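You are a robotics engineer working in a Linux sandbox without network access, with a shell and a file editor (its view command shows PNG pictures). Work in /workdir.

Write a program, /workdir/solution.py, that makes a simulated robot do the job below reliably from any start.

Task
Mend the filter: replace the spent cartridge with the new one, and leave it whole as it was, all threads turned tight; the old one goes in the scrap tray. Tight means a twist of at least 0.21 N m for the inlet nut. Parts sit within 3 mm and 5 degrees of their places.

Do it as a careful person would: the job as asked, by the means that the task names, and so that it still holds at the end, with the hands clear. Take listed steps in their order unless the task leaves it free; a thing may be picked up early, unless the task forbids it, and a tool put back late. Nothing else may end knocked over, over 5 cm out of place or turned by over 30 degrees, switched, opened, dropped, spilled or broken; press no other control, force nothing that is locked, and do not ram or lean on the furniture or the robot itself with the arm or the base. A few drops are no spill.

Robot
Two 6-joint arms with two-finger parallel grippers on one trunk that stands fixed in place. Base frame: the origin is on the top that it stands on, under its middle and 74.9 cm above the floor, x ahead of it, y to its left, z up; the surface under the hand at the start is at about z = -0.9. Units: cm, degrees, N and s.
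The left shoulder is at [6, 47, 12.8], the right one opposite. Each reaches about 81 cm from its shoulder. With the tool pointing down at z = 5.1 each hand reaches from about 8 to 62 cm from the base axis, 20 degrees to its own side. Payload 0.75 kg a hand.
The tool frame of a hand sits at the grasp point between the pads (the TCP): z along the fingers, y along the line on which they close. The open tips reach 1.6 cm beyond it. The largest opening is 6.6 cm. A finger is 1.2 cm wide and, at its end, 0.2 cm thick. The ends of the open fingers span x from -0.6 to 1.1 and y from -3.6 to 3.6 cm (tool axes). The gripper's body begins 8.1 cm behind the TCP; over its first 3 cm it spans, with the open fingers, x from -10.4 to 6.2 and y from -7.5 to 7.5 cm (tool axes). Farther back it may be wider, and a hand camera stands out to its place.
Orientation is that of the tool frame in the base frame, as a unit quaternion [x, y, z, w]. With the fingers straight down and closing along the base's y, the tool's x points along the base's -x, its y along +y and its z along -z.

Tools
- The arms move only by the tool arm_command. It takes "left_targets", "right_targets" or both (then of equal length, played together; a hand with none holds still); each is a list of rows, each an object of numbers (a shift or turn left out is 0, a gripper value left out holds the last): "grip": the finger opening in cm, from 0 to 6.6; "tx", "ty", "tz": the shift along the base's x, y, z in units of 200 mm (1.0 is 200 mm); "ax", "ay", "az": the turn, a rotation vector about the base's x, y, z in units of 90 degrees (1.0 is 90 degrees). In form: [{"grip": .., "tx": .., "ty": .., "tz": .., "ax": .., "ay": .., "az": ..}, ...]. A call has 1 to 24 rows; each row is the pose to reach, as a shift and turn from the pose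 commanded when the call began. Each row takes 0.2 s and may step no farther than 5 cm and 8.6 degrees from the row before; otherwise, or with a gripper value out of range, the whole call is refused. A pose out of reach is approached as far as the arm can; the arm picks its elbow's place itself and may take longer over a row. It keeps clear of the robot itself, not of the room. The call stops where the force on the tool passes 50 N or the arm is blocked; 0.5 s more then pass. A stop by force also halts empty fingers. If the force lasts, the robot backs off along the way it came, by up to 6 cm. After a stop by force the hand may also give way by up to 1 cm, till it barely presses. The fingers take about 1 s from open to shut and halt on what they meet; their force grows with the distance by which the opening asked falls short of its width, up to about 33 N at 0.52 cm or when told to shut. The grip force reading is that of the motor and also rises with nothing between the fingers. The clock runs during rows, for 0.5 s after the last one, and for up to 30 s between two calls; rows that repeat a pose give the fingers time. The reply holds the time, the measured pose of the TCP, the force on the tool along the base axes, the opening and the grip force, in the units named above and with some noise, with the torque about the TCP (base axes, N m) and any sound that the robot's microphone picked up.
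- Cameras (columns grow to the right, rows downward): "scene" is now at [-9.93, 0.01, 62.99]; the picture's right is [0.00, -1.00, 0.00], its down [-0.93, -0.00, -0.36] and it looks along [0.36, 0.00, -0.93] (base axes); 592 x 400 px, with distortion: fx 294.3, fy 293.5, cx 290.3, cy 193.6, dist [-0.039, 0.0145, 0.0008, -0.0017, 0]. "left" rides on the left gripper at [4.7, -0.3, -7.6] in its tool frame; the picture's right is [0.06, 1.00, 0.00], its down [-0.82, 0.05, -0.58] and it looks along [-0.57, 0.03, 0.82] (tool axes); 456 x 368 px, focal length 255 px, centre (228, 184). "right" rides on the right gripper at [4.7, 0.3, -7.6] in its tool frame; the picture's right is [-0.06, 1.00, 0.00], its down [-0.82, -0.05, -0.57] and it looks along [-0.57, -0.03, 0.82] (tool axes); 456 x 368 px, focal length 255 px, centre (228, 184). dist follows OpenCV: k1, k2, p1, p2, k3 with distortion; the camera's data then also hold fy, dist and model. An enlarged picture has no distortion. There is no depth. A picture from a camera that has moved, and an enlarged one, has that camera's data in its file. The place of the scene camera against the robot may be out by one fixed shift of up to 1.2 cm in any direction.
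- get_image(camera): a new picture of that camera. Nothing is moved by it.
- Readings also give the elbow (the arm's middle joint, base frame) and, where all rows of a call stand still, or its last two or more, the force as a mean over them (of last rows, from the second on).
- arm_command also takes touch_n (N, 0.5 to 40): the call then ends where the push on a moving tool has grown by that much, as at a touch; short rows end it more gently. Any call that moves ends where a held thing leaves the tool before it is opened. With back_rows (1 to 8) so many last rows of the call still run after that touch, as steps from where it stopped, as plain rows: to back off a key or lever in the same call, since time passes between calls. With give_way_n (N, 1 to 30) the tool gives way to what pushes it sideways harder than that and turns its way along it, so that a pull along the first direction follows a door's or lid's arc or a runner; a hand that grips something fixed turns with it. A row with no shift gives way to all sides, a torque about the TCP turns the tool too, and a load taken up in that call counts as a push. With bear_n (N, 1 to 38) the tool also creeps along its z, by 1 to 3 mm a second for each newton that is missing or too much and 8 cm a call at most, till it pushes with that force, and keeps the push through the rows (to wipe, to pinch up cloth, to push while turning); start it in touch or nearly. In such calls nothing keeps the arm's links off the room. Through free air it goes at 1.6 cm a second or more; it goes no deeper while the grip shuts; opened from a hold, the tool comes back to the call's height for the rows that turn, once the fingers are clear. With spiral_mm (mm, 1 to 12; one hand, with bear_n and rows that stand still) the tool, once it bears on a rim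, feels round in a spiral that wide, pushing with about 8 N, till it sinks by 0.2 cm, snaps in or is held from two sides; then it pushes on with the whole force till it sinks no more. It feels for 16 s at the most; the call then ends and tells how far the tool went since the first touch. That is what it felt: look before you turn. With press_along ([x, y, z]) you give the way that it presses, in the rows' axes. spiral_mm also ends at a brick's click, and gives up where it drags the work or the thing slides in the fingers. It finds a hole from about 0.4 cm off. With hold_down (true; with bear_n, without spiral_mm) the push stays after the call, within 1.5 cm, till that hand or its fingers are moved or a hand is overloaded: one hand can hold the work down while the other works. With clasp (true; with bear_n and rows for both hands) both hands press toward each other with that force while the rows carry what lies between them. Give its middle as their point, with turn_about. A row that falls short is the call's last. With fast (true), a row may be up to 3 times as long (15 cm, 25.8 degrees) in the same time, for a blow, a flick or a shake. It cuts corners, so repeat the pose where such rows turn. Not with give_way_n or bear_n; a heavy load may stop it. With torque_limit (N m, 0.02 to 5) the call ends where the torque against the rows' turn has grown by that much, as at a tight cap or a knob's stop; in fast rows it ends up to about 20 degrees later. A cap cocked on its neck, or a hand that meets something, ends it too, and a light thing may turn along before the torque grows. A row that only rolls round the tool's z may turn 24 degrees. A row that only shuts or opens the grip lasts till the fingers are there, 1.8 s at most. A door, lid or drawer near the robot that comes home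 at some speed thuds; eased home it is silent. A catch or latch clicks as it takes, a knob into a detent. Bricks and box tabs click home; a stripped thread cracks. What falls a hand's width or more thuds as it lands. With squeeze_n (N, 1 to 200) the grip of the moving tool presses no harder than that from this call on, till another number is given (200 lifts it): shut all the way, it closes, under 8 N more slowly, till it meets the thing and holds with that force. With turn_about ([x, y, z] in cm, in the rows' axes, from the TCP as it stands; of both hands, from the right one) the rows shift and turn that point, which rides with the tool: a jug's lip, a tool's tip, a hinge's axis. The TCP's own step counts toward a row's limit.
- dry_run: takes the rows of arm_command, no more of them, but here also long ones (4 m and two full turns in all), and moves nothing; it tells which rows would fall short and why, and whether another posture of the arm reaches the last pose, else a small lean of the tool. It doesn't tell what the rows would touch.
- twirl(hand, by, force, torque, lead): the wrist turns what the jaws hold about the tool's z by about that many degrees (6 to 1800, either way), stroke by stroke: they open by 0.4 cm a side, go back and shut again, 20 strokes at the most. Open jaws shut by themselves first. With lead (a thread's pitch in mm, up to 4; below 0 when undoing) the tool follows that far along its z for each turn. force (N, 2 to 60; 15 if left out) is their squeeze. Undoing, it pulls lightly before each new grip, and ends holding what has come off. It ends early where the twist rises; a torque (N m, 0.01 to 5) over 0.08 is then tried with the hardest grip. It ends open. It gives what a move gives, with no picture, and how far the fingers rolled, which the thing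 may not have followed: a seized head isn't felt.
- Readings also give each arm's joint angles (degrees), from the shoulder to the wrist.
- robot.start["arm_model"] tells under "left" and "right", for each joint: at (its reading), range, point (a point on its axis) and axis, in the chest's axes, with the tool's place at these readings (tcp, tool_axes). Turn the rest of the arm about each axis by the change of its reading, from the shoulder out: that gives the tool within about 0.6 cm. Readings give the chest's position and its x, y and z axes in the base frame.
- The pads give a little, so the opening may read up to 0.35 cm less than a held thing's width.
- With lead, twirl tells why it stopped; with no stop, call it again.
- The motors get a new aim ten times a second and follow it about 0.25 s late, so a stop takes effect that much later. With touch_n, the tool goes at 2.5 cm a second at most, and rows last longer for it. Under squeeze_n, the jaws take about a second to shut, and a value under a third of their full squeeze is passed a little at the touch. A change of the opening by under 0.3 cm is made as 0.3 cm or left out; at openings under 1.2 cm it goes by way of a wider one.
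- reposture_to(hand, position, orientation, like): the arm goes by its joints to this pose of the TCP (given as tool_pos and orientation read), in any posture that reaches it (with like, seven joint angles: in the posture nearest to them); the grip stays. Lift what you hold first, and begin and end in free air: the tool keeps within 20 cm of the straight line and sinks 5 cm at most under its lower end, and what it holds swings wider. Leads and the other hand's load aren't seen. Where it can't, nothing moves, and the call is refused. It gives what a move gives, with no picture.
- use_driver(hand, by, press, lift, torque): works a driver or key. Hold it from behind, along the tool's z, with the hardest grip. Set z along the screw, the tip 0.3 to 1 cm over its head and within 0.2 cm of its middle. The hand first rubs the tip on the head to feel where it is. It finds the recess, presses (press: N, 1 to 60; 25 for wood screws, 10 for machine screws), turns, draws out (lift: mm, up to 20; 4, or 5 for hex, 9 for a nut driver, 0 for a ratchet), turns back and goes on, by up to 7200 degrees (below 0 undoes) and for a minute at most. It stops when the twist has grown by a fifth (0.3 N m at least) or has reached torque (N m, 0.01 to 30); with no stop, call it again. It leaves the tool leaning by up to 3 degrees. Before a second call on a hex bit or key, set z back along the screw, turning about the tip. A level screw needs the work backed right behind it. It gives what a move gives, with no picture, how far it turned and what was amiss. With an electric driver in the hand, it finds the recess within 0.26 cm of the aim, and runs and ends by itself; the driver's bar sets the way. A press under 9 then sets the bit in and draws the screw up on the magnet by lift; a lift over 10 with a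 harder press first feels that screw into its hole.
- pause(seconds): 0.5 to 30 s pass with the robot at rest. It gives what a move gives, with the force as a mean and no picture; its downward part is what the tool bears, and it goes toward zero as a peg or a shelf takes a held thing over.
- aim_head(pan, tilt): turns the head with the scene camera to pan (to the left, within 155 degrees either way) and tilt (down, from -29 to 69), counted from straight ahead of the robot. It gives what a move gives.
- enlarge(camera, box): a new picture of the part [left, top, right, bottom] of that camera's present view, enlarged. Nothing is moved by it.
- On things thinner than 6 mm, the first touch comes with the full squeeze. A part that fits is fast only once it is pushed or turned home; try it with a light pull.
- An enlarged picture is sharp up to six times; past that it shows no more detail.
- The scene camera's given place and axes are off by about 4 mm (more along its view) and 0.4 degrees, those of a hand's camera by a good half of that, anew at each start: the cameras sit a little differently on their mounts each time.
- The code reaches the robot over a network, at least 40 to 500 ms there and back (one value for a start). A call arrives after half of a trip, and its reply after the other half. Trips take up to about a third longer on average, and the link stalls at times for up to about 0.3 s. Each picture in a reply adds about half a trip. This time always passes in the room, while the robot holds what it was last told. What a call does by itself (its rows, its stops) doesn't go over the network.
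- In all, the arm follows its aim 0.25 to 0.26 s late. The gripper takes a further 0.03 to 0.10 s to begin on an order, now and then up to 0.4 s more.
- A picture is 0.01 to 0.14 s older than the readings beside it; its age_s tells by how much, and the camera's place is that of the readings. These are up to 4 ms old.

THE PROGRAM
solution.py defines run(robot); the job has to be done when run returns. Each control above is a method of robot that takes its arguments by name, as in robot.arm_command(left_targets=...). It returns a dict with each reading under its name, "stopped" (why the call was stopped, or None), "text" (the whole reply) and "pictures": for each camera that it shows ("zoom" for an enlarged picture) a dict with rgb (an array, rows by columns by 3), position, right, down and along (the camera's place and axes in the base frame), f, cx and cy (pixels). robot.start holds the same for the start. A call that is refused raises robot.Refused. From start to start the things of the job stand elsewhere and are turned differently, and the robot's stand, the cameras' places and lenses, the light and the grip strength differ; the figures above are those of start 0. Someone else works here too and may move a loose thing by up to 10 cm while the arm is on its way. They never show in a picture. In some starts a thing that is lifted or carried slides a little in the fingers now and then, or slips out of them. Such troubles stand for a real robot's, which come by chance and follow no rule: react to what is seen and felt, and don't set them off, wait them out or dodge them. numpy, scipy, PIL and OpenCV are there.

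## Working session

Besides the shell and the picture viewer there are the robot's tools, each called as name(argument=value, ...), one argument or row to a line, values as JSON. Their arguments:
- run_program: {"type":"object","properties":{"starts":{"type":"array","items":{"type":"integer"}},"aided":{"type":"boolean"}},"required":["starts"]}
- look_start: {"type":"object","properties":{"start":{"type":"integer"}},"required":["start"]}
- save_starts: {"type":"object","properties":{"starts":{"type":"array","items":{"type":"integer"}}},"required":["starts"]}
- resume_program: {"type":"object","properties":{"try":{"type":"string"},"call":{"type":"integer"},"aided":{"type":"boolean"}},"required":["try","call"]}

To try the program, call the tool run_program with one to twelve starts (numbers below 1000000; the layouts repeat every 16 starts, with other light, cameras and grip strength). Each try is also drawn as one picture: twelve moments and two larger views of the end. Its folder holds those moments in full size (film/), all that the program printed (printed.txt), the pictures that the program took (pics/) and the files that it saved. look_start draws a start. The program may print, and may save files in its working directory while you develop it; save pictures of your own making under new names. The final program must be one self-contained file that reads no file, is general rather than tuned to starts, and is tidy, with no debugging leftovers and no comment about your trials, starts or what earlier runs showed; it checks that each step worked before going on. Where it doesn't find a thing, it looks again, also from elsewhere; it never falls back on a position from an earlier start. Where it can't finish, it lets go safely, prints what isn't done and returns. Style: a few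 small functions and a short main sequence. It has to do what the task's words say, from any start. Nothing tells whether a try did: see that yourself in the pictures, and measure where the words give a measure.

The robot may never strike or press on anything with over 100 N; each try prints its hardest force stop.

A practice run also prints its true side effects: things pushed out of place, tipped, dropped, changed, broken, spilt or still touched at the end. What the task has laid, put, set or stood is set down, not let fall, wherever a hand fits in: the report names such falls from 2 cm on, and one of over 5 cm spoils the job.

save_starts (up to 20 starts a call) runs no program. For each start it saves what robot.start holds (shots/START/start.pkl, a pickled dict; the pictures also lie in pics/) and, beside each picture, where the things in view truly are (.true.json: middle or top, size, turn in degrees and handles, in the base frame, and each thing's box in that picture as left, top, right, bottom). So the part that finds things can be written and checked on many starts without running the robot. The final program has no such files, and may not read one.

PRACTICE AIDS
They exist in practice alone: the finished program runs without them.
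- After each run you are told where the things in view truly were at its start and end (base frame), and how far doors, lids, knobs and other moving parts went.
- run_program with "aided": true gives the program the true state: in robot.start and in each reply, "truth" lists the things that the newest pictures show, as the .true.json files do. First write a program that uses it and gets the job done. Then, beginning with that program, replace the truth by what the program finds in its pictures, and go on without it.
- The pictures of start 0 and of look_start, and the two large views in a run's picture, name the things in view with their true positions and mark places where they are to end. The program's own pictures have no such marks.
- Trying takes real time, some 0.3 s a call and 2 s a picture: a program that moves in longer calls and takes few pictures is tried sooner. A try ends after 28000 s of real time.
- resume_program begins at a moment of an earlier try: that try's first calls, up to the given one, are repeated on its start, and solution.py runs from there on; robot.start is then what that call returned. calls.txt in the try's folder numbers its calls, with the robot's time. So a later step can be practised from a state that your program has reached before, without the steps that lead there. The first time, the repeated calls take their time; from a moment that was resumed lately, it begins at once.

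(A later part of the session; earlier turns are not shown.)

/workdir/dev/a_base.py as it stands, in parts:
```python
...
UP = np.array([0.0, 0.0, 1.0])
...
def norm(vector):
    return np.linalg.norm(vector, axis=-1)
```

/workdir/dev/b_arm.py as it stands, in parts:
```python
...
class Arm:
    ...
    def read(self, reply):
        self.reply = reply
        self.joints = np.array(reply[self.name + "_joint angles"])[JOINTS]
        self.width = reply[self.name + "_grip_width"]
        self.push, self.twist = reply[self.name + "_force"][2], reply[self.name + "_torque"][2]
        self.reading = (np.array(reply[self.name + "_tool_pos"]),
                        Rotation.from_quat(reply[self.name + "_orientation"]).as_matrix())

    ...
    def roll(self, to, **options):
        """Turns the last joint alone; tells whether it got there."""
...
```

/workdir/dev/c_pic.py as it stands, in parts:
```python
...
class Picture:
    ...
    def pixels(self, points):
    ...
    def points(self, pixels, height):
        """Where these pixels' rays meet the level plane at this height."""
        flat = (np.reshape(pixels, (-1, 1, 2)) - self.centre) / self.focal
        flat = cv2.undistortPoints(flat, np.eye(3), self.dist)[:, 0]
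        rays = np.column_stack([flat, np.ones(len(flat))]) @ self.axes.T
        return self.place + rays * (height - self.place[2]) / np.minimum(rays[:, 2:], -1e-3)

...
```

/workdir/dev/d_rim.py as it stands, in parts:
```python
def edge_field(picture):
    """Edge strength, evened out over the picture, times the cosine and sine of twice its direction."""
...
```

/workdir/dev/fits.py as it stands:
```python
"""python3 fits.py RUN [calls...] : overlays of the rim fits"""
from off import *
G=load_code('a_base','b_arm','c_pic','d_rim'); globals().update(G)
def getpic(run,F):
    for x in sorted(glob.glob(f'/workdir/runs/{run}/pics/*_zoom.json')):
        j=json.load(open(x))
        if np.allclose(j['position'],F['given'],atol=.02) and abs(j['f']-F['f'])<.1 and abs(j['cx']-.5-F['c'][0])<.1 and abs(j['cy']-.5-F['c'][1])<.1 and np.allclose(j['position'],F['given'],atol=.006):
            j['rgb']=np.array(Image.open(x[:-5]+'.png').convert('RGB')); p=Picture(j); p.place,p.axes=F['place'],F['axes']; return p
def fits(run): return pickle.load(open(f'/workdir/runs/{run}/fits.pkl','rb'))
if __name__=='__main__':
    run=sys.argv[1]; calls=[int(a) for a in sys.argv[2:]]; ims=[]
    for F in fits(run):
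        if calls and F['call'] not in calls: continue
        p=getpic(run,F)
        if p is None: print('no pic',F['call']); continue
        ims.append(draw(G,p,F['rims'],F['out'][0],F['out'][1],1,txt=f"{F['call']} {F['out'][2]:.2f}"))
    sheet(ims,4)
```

View /workdir/pics/m.png

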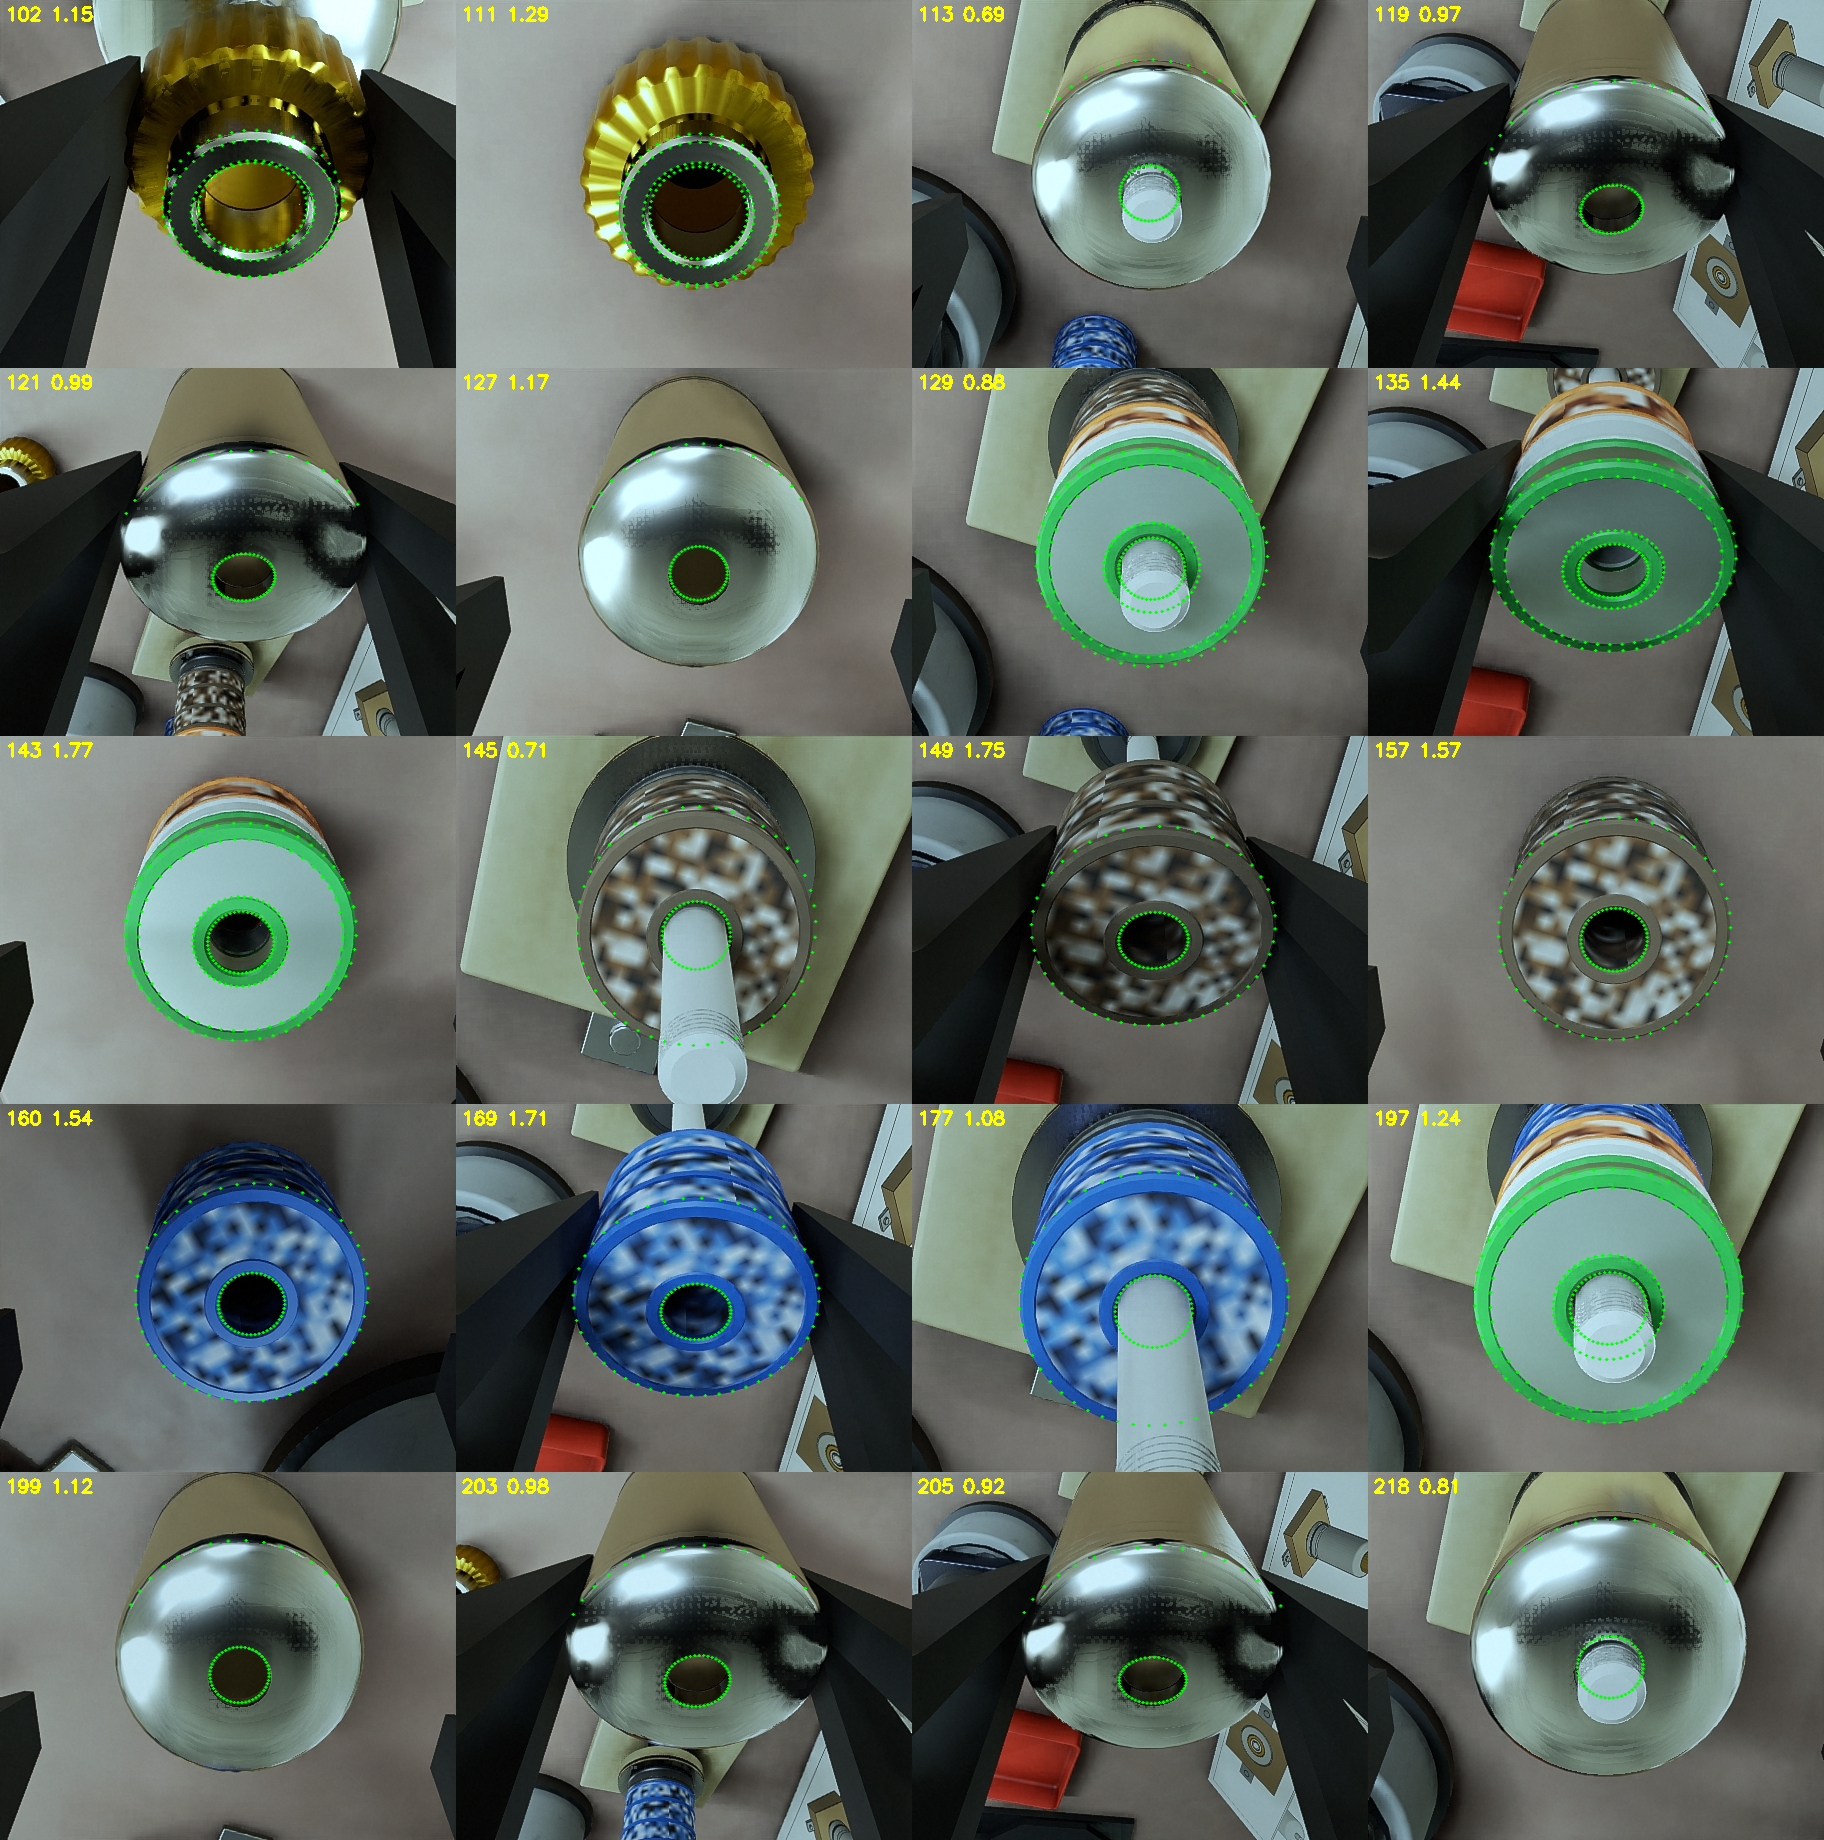

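```bash
cd /workdir/dev && cat > t8.py <<'E'
from fits import *
import matplotlib
run='016_start0'; Fs={F['call']:F for F in fits(run)}
def smap(p,top,rs,zs,which):
    f=edge_field(p); a=np.linspace(0,2*np.pi,120,endpoint=False); o=np.c_[np.cos(a),np.sin(a),0*a]
    P=top+rs[None,:,None,None]*o+zs[:,None,None,None]*UP
    px=p.pixels(P).astype(np.float32); al=(np.roll(px,1,2)-np.roll(px,-1,2))@[1,1j]
    seen=cv2.remap(f,px.reshape(len(zs),-1,2),None,cv2.INTER_LINEAR).reshape(px.shape)@[1,-1j]
    fit=-np.real(seen*al**2)/(abs(al)**2+1e-9)
    facing=(p.place-top)[:2]@o[:,:2].T/norm((p.place-top)[:2])
    return fit[...,{'all':facing>-2,'near':facing>.5,'far':facing<.3}[which]].mean(-1)
def best(p,top,r,z,which,n=3):
    rs=np.arange(*r,.005); zs=np.arange(*z,.02); m=smap(p,top,rs,zs,which)
    pk=np.argwhere(m==ndimage.maximum_filter(m,15)); pk=pk[np.argsort(-m[tuple(pk.T)])][:n]
    return [(round(rs[k[1]],3),round(zs[k[0]],2),round(m[tuple(k)],2)) for k in pk]
if __name__=='__main__':
  for c in (113,218):
    p=getpic(run,Fs[c]); top=np.array([9.5,10.84,11.9])
    print(c,'far',*best(p,top,(2.2,2.7),(-1,.2),'far'),'\n near',*best(p,top,(2.2,2.7),(-1,.2),'near'),'\n hole',*best(p,top,(.4,.8),(-.4,.3),'all'))
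  for c in (127,199):
    p=getpic(run,Fs[c]); top=Fs[c]['out'][0]; top=p.points(p.pixels(top),8.06)[0]
    print(c,top,'far',*best(p,top,(2.2,2.7),(-1,.2),'far'),'\n near',*best(p,top,(2.2,2.7),(-1,.2),'near'),'\n hole',*best(p,top,(.4,.8),(-.4,.3),'all'),'\n foot',*best(p,top,(2.45,2.6),(-9.5,-7),'near',5))
  for c,z in ((143,3.06),(157,2.71),(160,2.71),(179,3.06)):
    p=getpic(run,Fs[c]); top=Fs[c]['out'][0]; top=p.points(p.pixels(top),z)[0]
    print(c,top,*best(p,top,(.4,2.3),(-.2,.1),'all',6))
E
sed -i 's/^import matplotlib//' t8.py; python3 t8.py 2>&1 | sed 's/np.float[36][24]//g'
```

```text
113 far ((2.535), (-0.56), (1.53)) ((2.2), (-1.0), (0.42)) ((2.475), (-1.0), (0.33)) 
 near ((2.465), (-0.6), (1.58)) ((2.565), (-0.1), (1.19)) ((2.555), (-0.84), (1.0)) 
 hole ((0.59), (0.04), (0.7)) ((0.585), (-0.4), (0.6)) ((0.73), (0.28), (0.51))
218 far ((2.53), (-0.68), (1.53)) ((2.2), (-1.0), (0.45)) ((2.2), (-0.7), (0.25)) 
 near ((2.535), (-0.44), (1.25)) ((2.545), (-1.0), (0.87)) ((2.625), (-0.64), (0.8)) 
 hole ((0.595), (0.06), (0.82)) ((0.75), (0.26), (0.53)) ((0.4), (0.28), (0.34))
127 [ 8.03 27.99  8.06] far ((2.42), (-0.28), (1.59)) ((2.51), (-0.44), (1.53)) ((2.48), (-0.94), (0.57)) 
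 near ((2.39), (-0.98), (1.43)) ((2.435), (-0.3), (1.4)) ((2.53), (-0.3), (1.11)) 
 hole ((0.605), (0.16), (1.77)) ((0.54), (-0.12), (0.84)) ((0.715), (-0.08), (0.56)) 
 foot ((2.46), (-7.96), (1.4)) ((2.56), (-7.18), (1.37)) ((2.47), (-8.64), (1.21)) ((2.595), (-7.6), (1.07))
199 [ 8.02 27.97  8.06] far ((2.415), (-0.28), (1.56)) ((2.515), (-0.46), (1.48)) ((2.48), (-0.94), (0.54)) 
 near ((2.395), (-0.98), (1.5)) ((2.425), (-0.38), (1.36)) ((2.525), (-0.34), (1.1)) 
 hole ((0.605), (0.16), (1.86)) ((0.54), (-0.1), (0.85)) ((0.71), (-0.08), (0.58)) 
 foot ((2.555), (-7.22), (1.37)) ((2.47), (-7.88), (1.28)) ((2.475), (-8.58), (0.84)) ((2.505), (-8.28), (0.83)) ((2.45), (-8.92), (0.82))
Traceback (most recent call last):
  File "/workdir/dev/t8.py", line 25, in <module>
    print(c,top,*best(p,top,(.4,2.3),(-.2,.1),'all',6))
                 ~~~~^^^^^^^^^^^^^^^^^^^^^^^^^^^^^^^^^
  File "/workdir/dev/t8.py", line 13, in best
    rs=np.arange(*r,.005); zs=np.arange(*z,.02); m=smap(p,top,rs,zs,which)
                                                   ~~~~^^^^^^^^^^^^^^^^^^^
  File "/workdir/dev/t8.py", line 8, in smap
    seen=cv2.remap(f,px.reshape(len(zs),-1,2),None,cv2.INTER_LINEAR).reshape(px.shape)@[1,-1j]
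         ~~~~~~~~~^^^^^^^^^^^^^^^^^^^^^^^^^^^^^^^^^^^^^^^^^^^^^^^^^^
cv2.error: OpenCV(4.12.0) /io/opencv/modules/imgproc/src/imgwarp.cpp:1713: error: (-215:Assertion failed) dst.cols < SHRT_MAX && dst.rows < SHRT_MAX && src.cols < SHRT_MAX && src.rows < SHRT_MAX in function 'remap'
```

```bash
cd /workdir && cat > solution.py <<'E'
import numpy as np
from scipy.spatial.transform import Rotation as R
def run(robot):
    r=robot.start
    z=-R.from_quat(r['left_orientation']).as_matrix()[:,2]
    def roll(a,n=1):
        r=robot.arm_command(left_targets=[dict(ax=z[0]*a/90*(i+1)/n,ay=z[1]*a/90*(i+1)/n,az=z[2]*a/90*(i+1)/n) for i in range(n)]+[dict(ax=z[0]*a/90,ay=z[1]*a/90,az=z[2]*a/90)]*2)
        return r
    r=roll(-180,12); out=[]
    for i in range(26):
        r=roll(-5 if i>3 else -10)
        out.append(f"{r['left_joint angles'][6]:.0f}:{r['left_torque'][2]:.2f}"+(' '+r['text'][r['text'].index('sound'):][:40] if 'sound' in r['text'] else ''))
    print(' '.join(out))
    t=[x for x in robot.get_image(camera='left').get('truth',[]) if x['name']=='inlet nut']; print(t)
E
```

```text
(no output)
```

resume_program(
  try="016_start0",
  call=284,
  aided=true,
)

```text
start 0: the program ran to its end; ended at 539 s after 28 calls; force stops 0; side effects: sf bell is still touched; sf nut is still touched; picture: runs/017_start0/film.png
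truly, at the start (base frame, cm): new cartridge middle [9.6, -3.0, 0.9], turned 155.0 degrees; filter housing middle [9.9, 11.0, 7.5], turned -100.0 degrees; inlet nut middle [9.9, 11.0, 13.3], turned -94.0 degrees; scrap top [1.1, -23.0, -0.5], turned -100.0 degrees
truly, at the end (base frame, cm): filter housing middle [10.0, 11.0, 7.5], turned 154.0 degrees; inlet nut middle [9.9, 11.0, 13.3], turned 175.0 degrees; scrap top [1.1, -23.0, -0.5], turned -100.0 degrees; leaflet middle [32.3, -2.2, 13.2], turned -84.0 degrees; scrap tray middle [1.1, -23.0, 0.9], turned -100.0 degrees
-37:0.04 -47:0.08 -57:0.04 -67:0.04 -72:0.09 -77:0.04 -82:0.07 -87:0.08 -92:0.10 -97:0.12 -101:0.13 -106:0.19 -111:0.20 -116:0.25 -121:0.27 -126:0.26 -131:0.34 -136:0.37 -141:0.38 -146:0.42 -150:0.48 -155:0.49 -161:0.48 -165:0.52 -170:0.54 -173:0.59
[{'name': 'inlet nut', 'centre': [9.9, 11.0, 13.3], 'size': [3.0, 3.0, 2.4], 'yaw': 176.0, 'tilt': 0, 'foot_top_z': [12.1, 14.6]}]
```

```bash
cd /workdir && cat > solution.py <<'E'
import numpy as np
from scipy.spatial.transform import Rotation as R
def run(robot):
    r=robot.start
    z=-R.from_quat(r['left_orientation']).as_matrix()[:,2]
    def roll(a,n=1):
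        return robot.arm_command(left_targets=[dict(ax=z[0]*a/90*(i+1)/n,ay=z[1]*a/90*(i+1)/n,az=z[2]*a/90*(i+1)/n) for i in range(n)]+[dict(ax=z[0]*a/90,ay=z[1]*a/90,az=z[2]*a/90)]*2)
    def nut():
        return [(x['yaw'],x['foot_top_z']) for x in robot.get_image(camera='left').get('truth',[]) if x['name'] in ('inlet nut','filter housing')]
    print(r['left_tool_pos'],nut())
    robot.arm_command(left_targets=[dict(grip=4.4)])
    r=robot.arm_command(left_targets=[dict(tz=.1),dict(tz=.15),dict(tz=.15),dict(tz=.08),dict(tz=.04)])
    r=robot.arm_command(left_targets=[dict(grip=0)]); print(r['left_tool_pos'],r['left_force'],r['left_grip_width'])
    for k in range(2):
        out=[]
        for i in range(30):
            r=roll(-10)
            out.append(f"{r['left_joint angles'][6]:.0f}:{r['left_torque'][2]:.2f}"+(' '+r['text'][r['text'].index('sound'):][:40] if 'sound' in r['text'] else ''))
            if r['left_torque'][2]>.25: out[-1]+=str(nut()[1][0])
            if r['left_torque'][2]>.9: break
        print(' '.join(out),r['left_force'],nut())
        robot.arm_command(left_targets=[dict(grip=4.4)])
        roll(10*(i+1),15)
        if k==0: robot.arm_command(left_targets=[dict(grip=0)])
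E
```

```text
(no output)
```

resume_program(
  try="016_start0",
  call=284,
  aided=true,
)

```text
start 0: the program ran to its end; ended at 594 s after 71 calls; force stops 0; side effects: none; picture: runs/018_start0/film.png
truly, at the start (base frame, cm): new cartridge middle [9.6, -3.0, 0.9], turned 155.0 degrees; filter housing middle [9.9, 11.0, 7.5], turned -100.0 degrees; inlet nut middle [9.9, 11.0, 13.3], turned -94.0 degrees; scrap top [1.1, -23.0, -0.5], turned -100.0 degrees
truly, at the end (base frame, cm): filter housing middle [9.9, 11.1, 7.5], turned -101.0 degrees; inlet nut middle [9.9, 11.0, 13.2], turned -98.0 degrees; spent cartridge middle [20.5, 32.2, 0.9], turned -47.0 degrees; scrap top [1.1, -23.0, -0.5], turned -100.0 degrees; leaflet middle [32.3, -2.2, 13.2], turned -84.0 degrees; scrap tray middle [1.1, -23.0, 0.9], turned -100.0 degrees
[9.88, 10.49, 13.92] [(-101.0, [3.0, 12.0]), (141.0, [12.3, 14.7])]
[9.88, 10.5, 14.17] [1.9, -1.4, 3.8] 2.79
142:0.07 132:0.08 123:0.04 113:0.09 102:0.02 93:0.04 83:0.02 72:0.01 63:0.04 52:0.00 43:0.05 33:-0.01 23:0.03 13:0.02 3:0.03 -7:0.04 -18:0.08 -27:0.03 -37:0.02 -47:0.06 -57:-0.01 -67:0.05 -77:0.02 -87:0.04 -97:0.05 -107:0.05 -117:0.09 -127:0.09 -137:0.07 -147:0.07 [1.4, -1.3, 5.0] [(-101.0, [3.0, 12.0]), (-159.0, [12.1, 14.6])]
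143:0.07 133:0.08 123:0.05 112:-0.01 103:0.01 93:0.02 83:0.01 73:0.02 63:0.05 53:0.05 43:0.04 33:0.04 23:0.05 13:0.02 3:0.04 -7:0.02 -17:0.06 -27:0.03 -37:0.05 -47:0.05 -57:0.02 -67:0.04 -77:0.05 -87:0.10 -97:0.04 -106:0.03 -117:-0.02 -126:-0.01 -137:0.04 -147:0.04 [0.7, -2.6, 0.3] [(-101.0, [3.0, 12.0]), (-98.0, [12.0, 14.5])]
```

```bash
cd /workdir && python3 - <<'E'
s=open('solution.py').read()
s=s.replace("for k in range(2):","for k in range(4):").replace("r=roll(-10)\n","r=roll(-10 if k<3 else -5)\n").replace("roll(10*(i+1),15)","roll((10 if k<3 else 5)*(i+1),15)").replace("if k==0: robot","if k<3: robot").replace("        print(' '.join(out)","        if k>1: print(' '.join(out)").replace(">.9: break",">(.45 if k<3 else 1.3): break")
open('solution.py','w').write(s)
E
```

```text
(no output)
```

resume_program(
  try="016_start0",
  call=284,
  aided=true,
)

```text
start 0: the program ran to its end; ended at 674 s after 158 calls; force stops 1, the hardest at 50 N; side effects: none; picture: runs/019_start0/film.png
truly, at the start (base frame, cm): new cartridge middle [9.6, -3.0, 0.9], turned 155.0 degrees; filter housing middle [9.9, 11.0, 7.5], turned -100.0 degrees; inlet nut middle [9.9, 11.0, 13.3], turned -94.0 degrees; scrap top [1.1, -23.0, -0.5], turned -100.0 degrees
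truly, at the end (base frame, cm): filter housing middle [9.9, 11.1, 7.5], turned -101.0 degrees; inlet nut middle [9.9, 11.0, 13.2], turned 42.0 degrees; spent cartridge middle [20.5, 32.2, 0.9], turned -47.0 degrees; scrap top [1.1, -23.0, -0.5], turned -100.0 degrees; leaflet middle [32.3, -2.2, 13.2], turned -84.0 degrees; scrap tray middle [1.1, -23.0, 0.9], turned -100.0 degrees
[9.88, 10.49, 13.92] [(-101.0, [3.0, 12.0]), (141.0, [12.3, 14.7])]
[9.89, 10.5, 14.18] [1.9, -1.4, 3.8] 2.79
143:0.07 133:0.01 123:0.10 113:0.01 103:-0.01 93:0.01 83:-0.01 73:0.02 63:0.07 53:0.03 43:-0.01 33:0.02 23:0.07 13:0.06 3:0.05 -7:0.04 -17:0.07 -27:0.06 -37:0.04 -46:0.07 -55:0.4554.0 -63:0.9848.0 [0.4, 1.1, 0.2] [(-101.0, [3.0, 12.0]), (48.0, [12.0, 14.4])]
150:0.6947.0 146:0.8947.0 142:1.1045.0 136:0.9444.0 131:0.8844.0 126:0.6844.0 120:0.6244.0 115:0.7244.0 111:0.8643.0 106:0.9443.0 100:0.5743.0 95:0.6143.0 91:0.8143.0 86:0.8143.0 79:0.3742.0 75:0.5342.0 70:0.5342.0 64:0.3942.0 60:0.4742.0 55:0.5342.0 49:0.3942.0 45:0.4042.0 40:0.5242.0 34:0.3042.0 29:0.3742.0 24:0.3842.0 19:0.3042.0 13:-0.02 9:0.06 4:0.04 [-0.1, 2.6, 3.3] [(-101.0, [3.0, 12.0]), (42.0, [12.0, 14.4])]
```

```bash
cd /workdir; ls; ls dev; wc -l dev/*.py; cat dev/build.sh; cat dev/a_base.py dev/b_arm.py
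```

```text
dev
pics
runs
shots
solution.py
start0
a_base.py
b_arm.py
build.sh
c_pic.py
cal.pkl
d_rim.py
devlog.py
e1.py
e2.py
e3.py
e4.py
e5.py
e_scene.py
f_room.py
fit1.py
fits.py
g_job.py
kin.py
lib0.py
mast.py
mont.py
obs.pkl
off.py
proj.py
sfm.py
sfm_007_start0.pkl
sfm_007_start11.pkl
sfm_007_start16.pkl
sfm_007_start2.pkl
t1.py
t2.py
t3.py
t4.py
t5.py
t6.py
t7.py
t8.py
   32 dev/a_base.py
  200 dev/b_arm.py
   74 dev/c_pic.py
   49 dev/d_rim.py
   50 dev/devlog.py
   15 dev/e1.py
   38 dev/e2.py
   32 dev/e3.py
   20 dev/e4.py
   19 dev/e5.py
   60 dev/e_scene.py
  115 dev/f_room.py
   34 dev/fit1.py
   17 dev/fits.py
  317 dev/g_job.py
   28 dev/kin.py
   50 dev/lib0.py
   29 dev/mast.py
   14 dev/mont.py
   51 dev/off.py
   10 dev/proj.py
   75 dev/sfm.py
   15 dev/t1.py
   36 dev/t2.py
   18 dev/t3.py
   21 dev/t4.py
   23 dev/t5.py
   18 dev/t6.py
   12 dev/t7.py
   25 dev/t8.py
 1497 total
cd /workdir/dev && cat a_base.py b_arm.py c_pic.py d_rim.py e_scene.py f_room.py g_job.py devlog.py "$@" > ../solution.py && python3 -m py_compile ../solution.py && rm -rf ../__pycache__
"""Replaces the spent cartridge of the filter and puts the filter together again."""
import cv2
import numpy as np
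from scipy import ndimage
from scipy.optimize import least_squares
from scipy.spatial.transform import Rotation

UP = np.array([0.0, 0.0, 1.0])
OPEN = 6.6        # widest opening of the fingers
TIP = 1.6         # how far the fingertips reach beyond the TCP
STIFFNESS = 17    # N for each cm that the aim of a blocked hand is shifted
JOINTS = [0, 1, 3, 4, 5, 6]   # the joints that an arm really has


class Trouble(Exception):
    """A step that cannot be finished."""


def turn(vector):
    """Rotation matrix of a rotation vector in degrees."""
    return cv2.Rodrigues(np.radians(np.asarray(vector, float)))[0]


def turn_of(matrix):
    """Rotation vector in degrees of a rotation matrix."""
    return Rotation.from_matrix(matrix).as_rotvec(degrees=True)


def norm(vector):
    return np.linalg.norm(vector, axis=-1)


# ---------------------------------------------------------------- the arms

class Arm:
    """One arm, with its joint offsets and its joint friction made up for.

    A pose is [x, y, z, roll, tilt, lean]: the true place of the TCP, the hand's turn about the
    vertical from the line shoulder-TCP, and its tilts from straight down, forward and sideways.
    """

    def __init__(self, robot, name):
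        self.robot, self.name = robot, name
        model = robot.start["arm_model"][name]
        chest = np.array(robot.start["chest position"])
        self.zero = np.array(model["at"])[JOINTS]
        self.points = np.array(model["point"])[JOINTS] + chest
        self.axes = np.array(model["axis"])[JOINTS]
        self.axes /= norm(self.axes)[:, None]
        self.tool = (np.array(model["tcp"]) + chest,
                     Rotation.from_matrix(np.array(model["tool_axes"]).T).as_matrix())
        self.shoulder = self.points[1]
        self.side = np.sign(self.shoulder[1])
        self.errors = np.zeros(12)    # joint offsets, then shift and turn of the camera on its mount
        self.play = np.array([0.18, 0.78, 0.45, 0.2, 0.22, 0.22])   # lag of each joint by friction
        self.bias = np.array([0, -0.9, -0.2, 0, 0, 0])   # lag of each joint by weight
        self.way = np.zeros(6)        # the way that each joint last moved
        self.calibrated = False
        self.read(robot.start)
        self.sync()
        camera, (place, R) = Picture(robot.start["pictures"][name]), self.reading
        self.camera = camera, (camera.place - place) @ R, R.T @ camera.axes

    def forward(self, joints):
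        """Place and axes of the tool, and the Jacobian, at these joint angles."""
        R, shift, axes, points = np.eye(3), np.zeros(3), [], []
        for axis, point, angle in zip(self.axes, self.points, joints - self.zero):
            axes.append(R @ axis)
            points.append(R @ point + shift)
            R = R @ turn(axis * angle)
            shift = points[-1] - R @ point
        place, axes = R @ self.tool[0] + shift, np.array(axes)
        return place, R @ self.tool[1], np.vstack([np.radians(np.cross(axes, place - points)).T, axes.T])

    def inverse(self, place, R, joints):
        for _ in range(30):
            now, R_now, jacobian = self.forward(joints)
            miss = np.r_[place - now, turn_of(R @ R_now.T)]
            if np.abs(miss).max() < 1e-3:
                return joints
            step = np.linalg.lstsq(jacobian, miss, rcond=1e-4)[0]
            joints = joints + step / max(1, np.abs(step).max() / 20)
        raise Trouble(f"the {self.name} hand cannot reach {np.round(place, 1)}")

    def correct(self, joints, place, R, offsets):
        """Where a frame on the hand truly is, from where it is read."""
        read, R_read, _ = self.forward(joints)
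        true, R_true, _ = self.forward(joints + offsets)
        change = R_true @ R_read.T
        return true + change @ (place - read), change @ R

    def heading(self, place):
        return np.degrees(np.arctan2(place[..., 1] - self.shoulder[1], place[..., 0] - self.shoulder[0]))

    def axes_at(self, pose):
        angles = np.stack([self.heading(pose) + pose[..., 3], 180 - pose[..., 4], pose[..., 5]], -1)
        return Rotation.from_euler("ZYX", angles, degrees=True).as_matrix()

    def read(self, reply):
        self.reply = reply
        self.joints = np.array(reply[self.name + "_joint angles"])[JOINTS]
        self.width = reply[self.name + "_grip_width"]
        self.push, self.twist = reply[self.name + "_force"][2], reply[self.name + "_torque"][2]
        self.reading = (np.array(reply[self.name + "_tool_pos"]),
                        Rotation.from_quat(reply[self.name + "_orientation"]).as_matrix())

    def frame(self):
        """True place and axes of the tool."""
        return self.correct(self.joints, *self.reading, self.errors[:6])

    def where(self):
        """True pose of the tool."""
        place, R = self.frame()
        a, b, c = Rotation.from_matrix(R @ turn([0, 180, 0])).as_euler("ZYX", degrees=True)
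        return np.r_[place, (a - self.heading(place) + 180) % 360 - 180, -b, -c]

    def sync(self):
        """Takes the present reading as the commanded pose."""
        self.aim, self.wanted, self.pose = self.reading, self.joints, self.where()

    def send(self, joint_rows, grip=None, **options):
        """Commands rows of joint angles; tells whether they ran to their end."""
        for first in range(0, len(joint_rows), 24):
            rows = []
            for joints in joint_rows[first:first + 24]:
                place, R, _ = self.forward(joints)
                step = np.r_[(place - self.aim[0]) / 20, turn_of(R @ self.aim[1].T) / 90]
                rows.append(dict(zip(("tx", "ty", "tz", "ax", "ay", "az"), map(float, step))))
            if grip is not None:
                rows[0]["grip"] = float(grip)
            self.read(self.robot.arm_command(**{self.name + "_targets": rows}, **options))
            if self.reply["stopped"]:
                self.sync()
                return False
            self.aim = place, R
        return True

    def joints_for(self, pose):
        offsets = self.errors[:6]
        return self.inverse(pose[:3], self.axes_at(pose), self.wanted + offsets) - offsets

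    def learn(self):
        """Updates the lags from how far the arm came to rest from where it should, in free air."""
        lag = np.clip(self.wanted - self.inverse(*self.reading, self.joints), -1.5, 1.5)
        self.bias += 0.5 * lag
        self.play = np.clip(self.play + 0.15 * lag * self.way, 0.1, 1.6)

    def move(self, *poses, step=2.0, free=True, grip=None):
        """Goes along straight lines through the poses, leading each joint by its friction."""
        rows = []
        for pose in between([self.pose, *poses], step):
            joints = self.joints_for(pose)
            self.way = np.clip(self.way + (joints - self.wanted) / 0.12, -1, 1)
            self.wanted, self.pose = joints, pose
            rows.append(joints + self.bias + self.way * self.play)
        if not self.send(rows, grip):
            raise Trouble(f"the {self.name} arm met something: {self.reply['stopped']}")
        if free:
            self.learn()

    def settle(self, within=0.06, tries=8):
        """Comes at the pose anew, as from above, until the tool rests this close to it."""
        lower = self.joints_for(self.pose - np.eye(6)[2]) - self.wanted
        for _ in range(tries):
            miss = self.frame()[0] - self.pose[:3]
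            if norm(miss[:2]) < within and abs(miss[2]) < 2.5 * within:
                return
            self.way = np.where(lower < 0, -1.0, 1.0)
            end = self.wanted + self.bias + self.way * self.play
            back = [2 * self.play + 0.6] * 2 + [0.7, 0.35, 0]
            self.send([end - self.way * amount for amount in back])
            self.learn()

    def bear(self, force, limit):
        """Shifts the aim up or down till the hand pushes down with this force or has gone this far; tells how far."""
        start = self.frame()[0][2]
        for _ in range(12):
            if abs(self.push - force) < 2.5 or abs(self.frame()[0][2] - start) > limit:
                break
            place = self.aim[0] + UP * np.clip((self.push - force) / STIFFNESS, -0.4, 0.7)
            self.send([self.inverse(place, self.aim[1], self.wanted)])
            note("bear", self.push, self.frame()[0][2] - start)
        self.pose[2] = self.frame()[0][2]
        self.wanted = self.joints_for(self.pose)
        self.way = np.clip((self.inverse(*self.aim, self.wanted) - self.wanted - self.bias) / self.play, -1, 1)
        return self.pose[2] - start

    def roll(self, to, **options):
        """Turns the last joint alone; tells whether it got there."""
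        step = np.zeros(6)
        step[5] = to - self.pose[3]
        base = self.inverse(*self.aim, self.wanted)
        count = int(abs(step[5]) / options.pop("pace", 15)) + 1
        self.wanted, self.pose = self.wanted + step, np.r_[self.pose[:3], to, self.pose[4:]]
        return self.send([base + step * (i + 1) / count for i in range(count)], **options)

    def grip(self, width, **options):
        self.read(self.robot.arm_command(**{self.name + "_targets": [{"grip": float(width)}]}, **options))
        return self.width

    def snap(self, point, radius):
        """A picture of the hand camera, enlarged on a ball round the point."""
        (camera, offset, axes), (place, R) = self.camera, self.frame()
        camera.place, camera.axes = place + R @ offset, R @ axes
        return Picture(camera.enlarge(self.robot, self.name, point, radius), self)

    def park(self):
        """Takes the hand up and to its own side, out of the scene camera's way."""
        inward = (self.shoulder - self.pose[:3])[:2]
        first = np.r_[self.pose[:2] + 5 * inward / norm(inward), max(self.pose[2], min(self.pose[2] + 4, 33)), self.pose[3:]]
        pose = np.array([27, 42 * self.side, 33, 0, 0, 0.0])
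        self.move(first, pose, step=3)
        R = self.axes_at(pose)
        self.read(self.robot.reposture_to(
            hand=self.name, position=pose[:3].tolist(), orientation=Rotation.from_matrix(R).as_quat().tolist(),
            like=self.reply[self.name + "_joint angles"]))
        self.sync()
        self.aim, self.way = (pose[:3], R), np.zeros(6)


def between(poses, step):
    """Poses along straight lines, at most a step or 5 degrees apart, slowing down at the end."""
    out = []
    for a, b in zip(poses, poses[1:]):
        a, b = np.asarray(a, float), np.asarray(b, float)
        angle = norm(b[3:] - a[3:]) + 3 * norm(b[:2] - a[:2]) * 0.6
        count = int(max(norm(b[:3] - a[:3]) / step, angle / 6)) + 1
        out += [a + (b - a) * i / count for i in range(1, count + 1)]
    before = out[-2] if len(out) > 1 else np.asarray(poses[0], float)
    return out[:-1] + [before + (out[-1] - before) * part for part in (0.6, 0.87, 1)]
```

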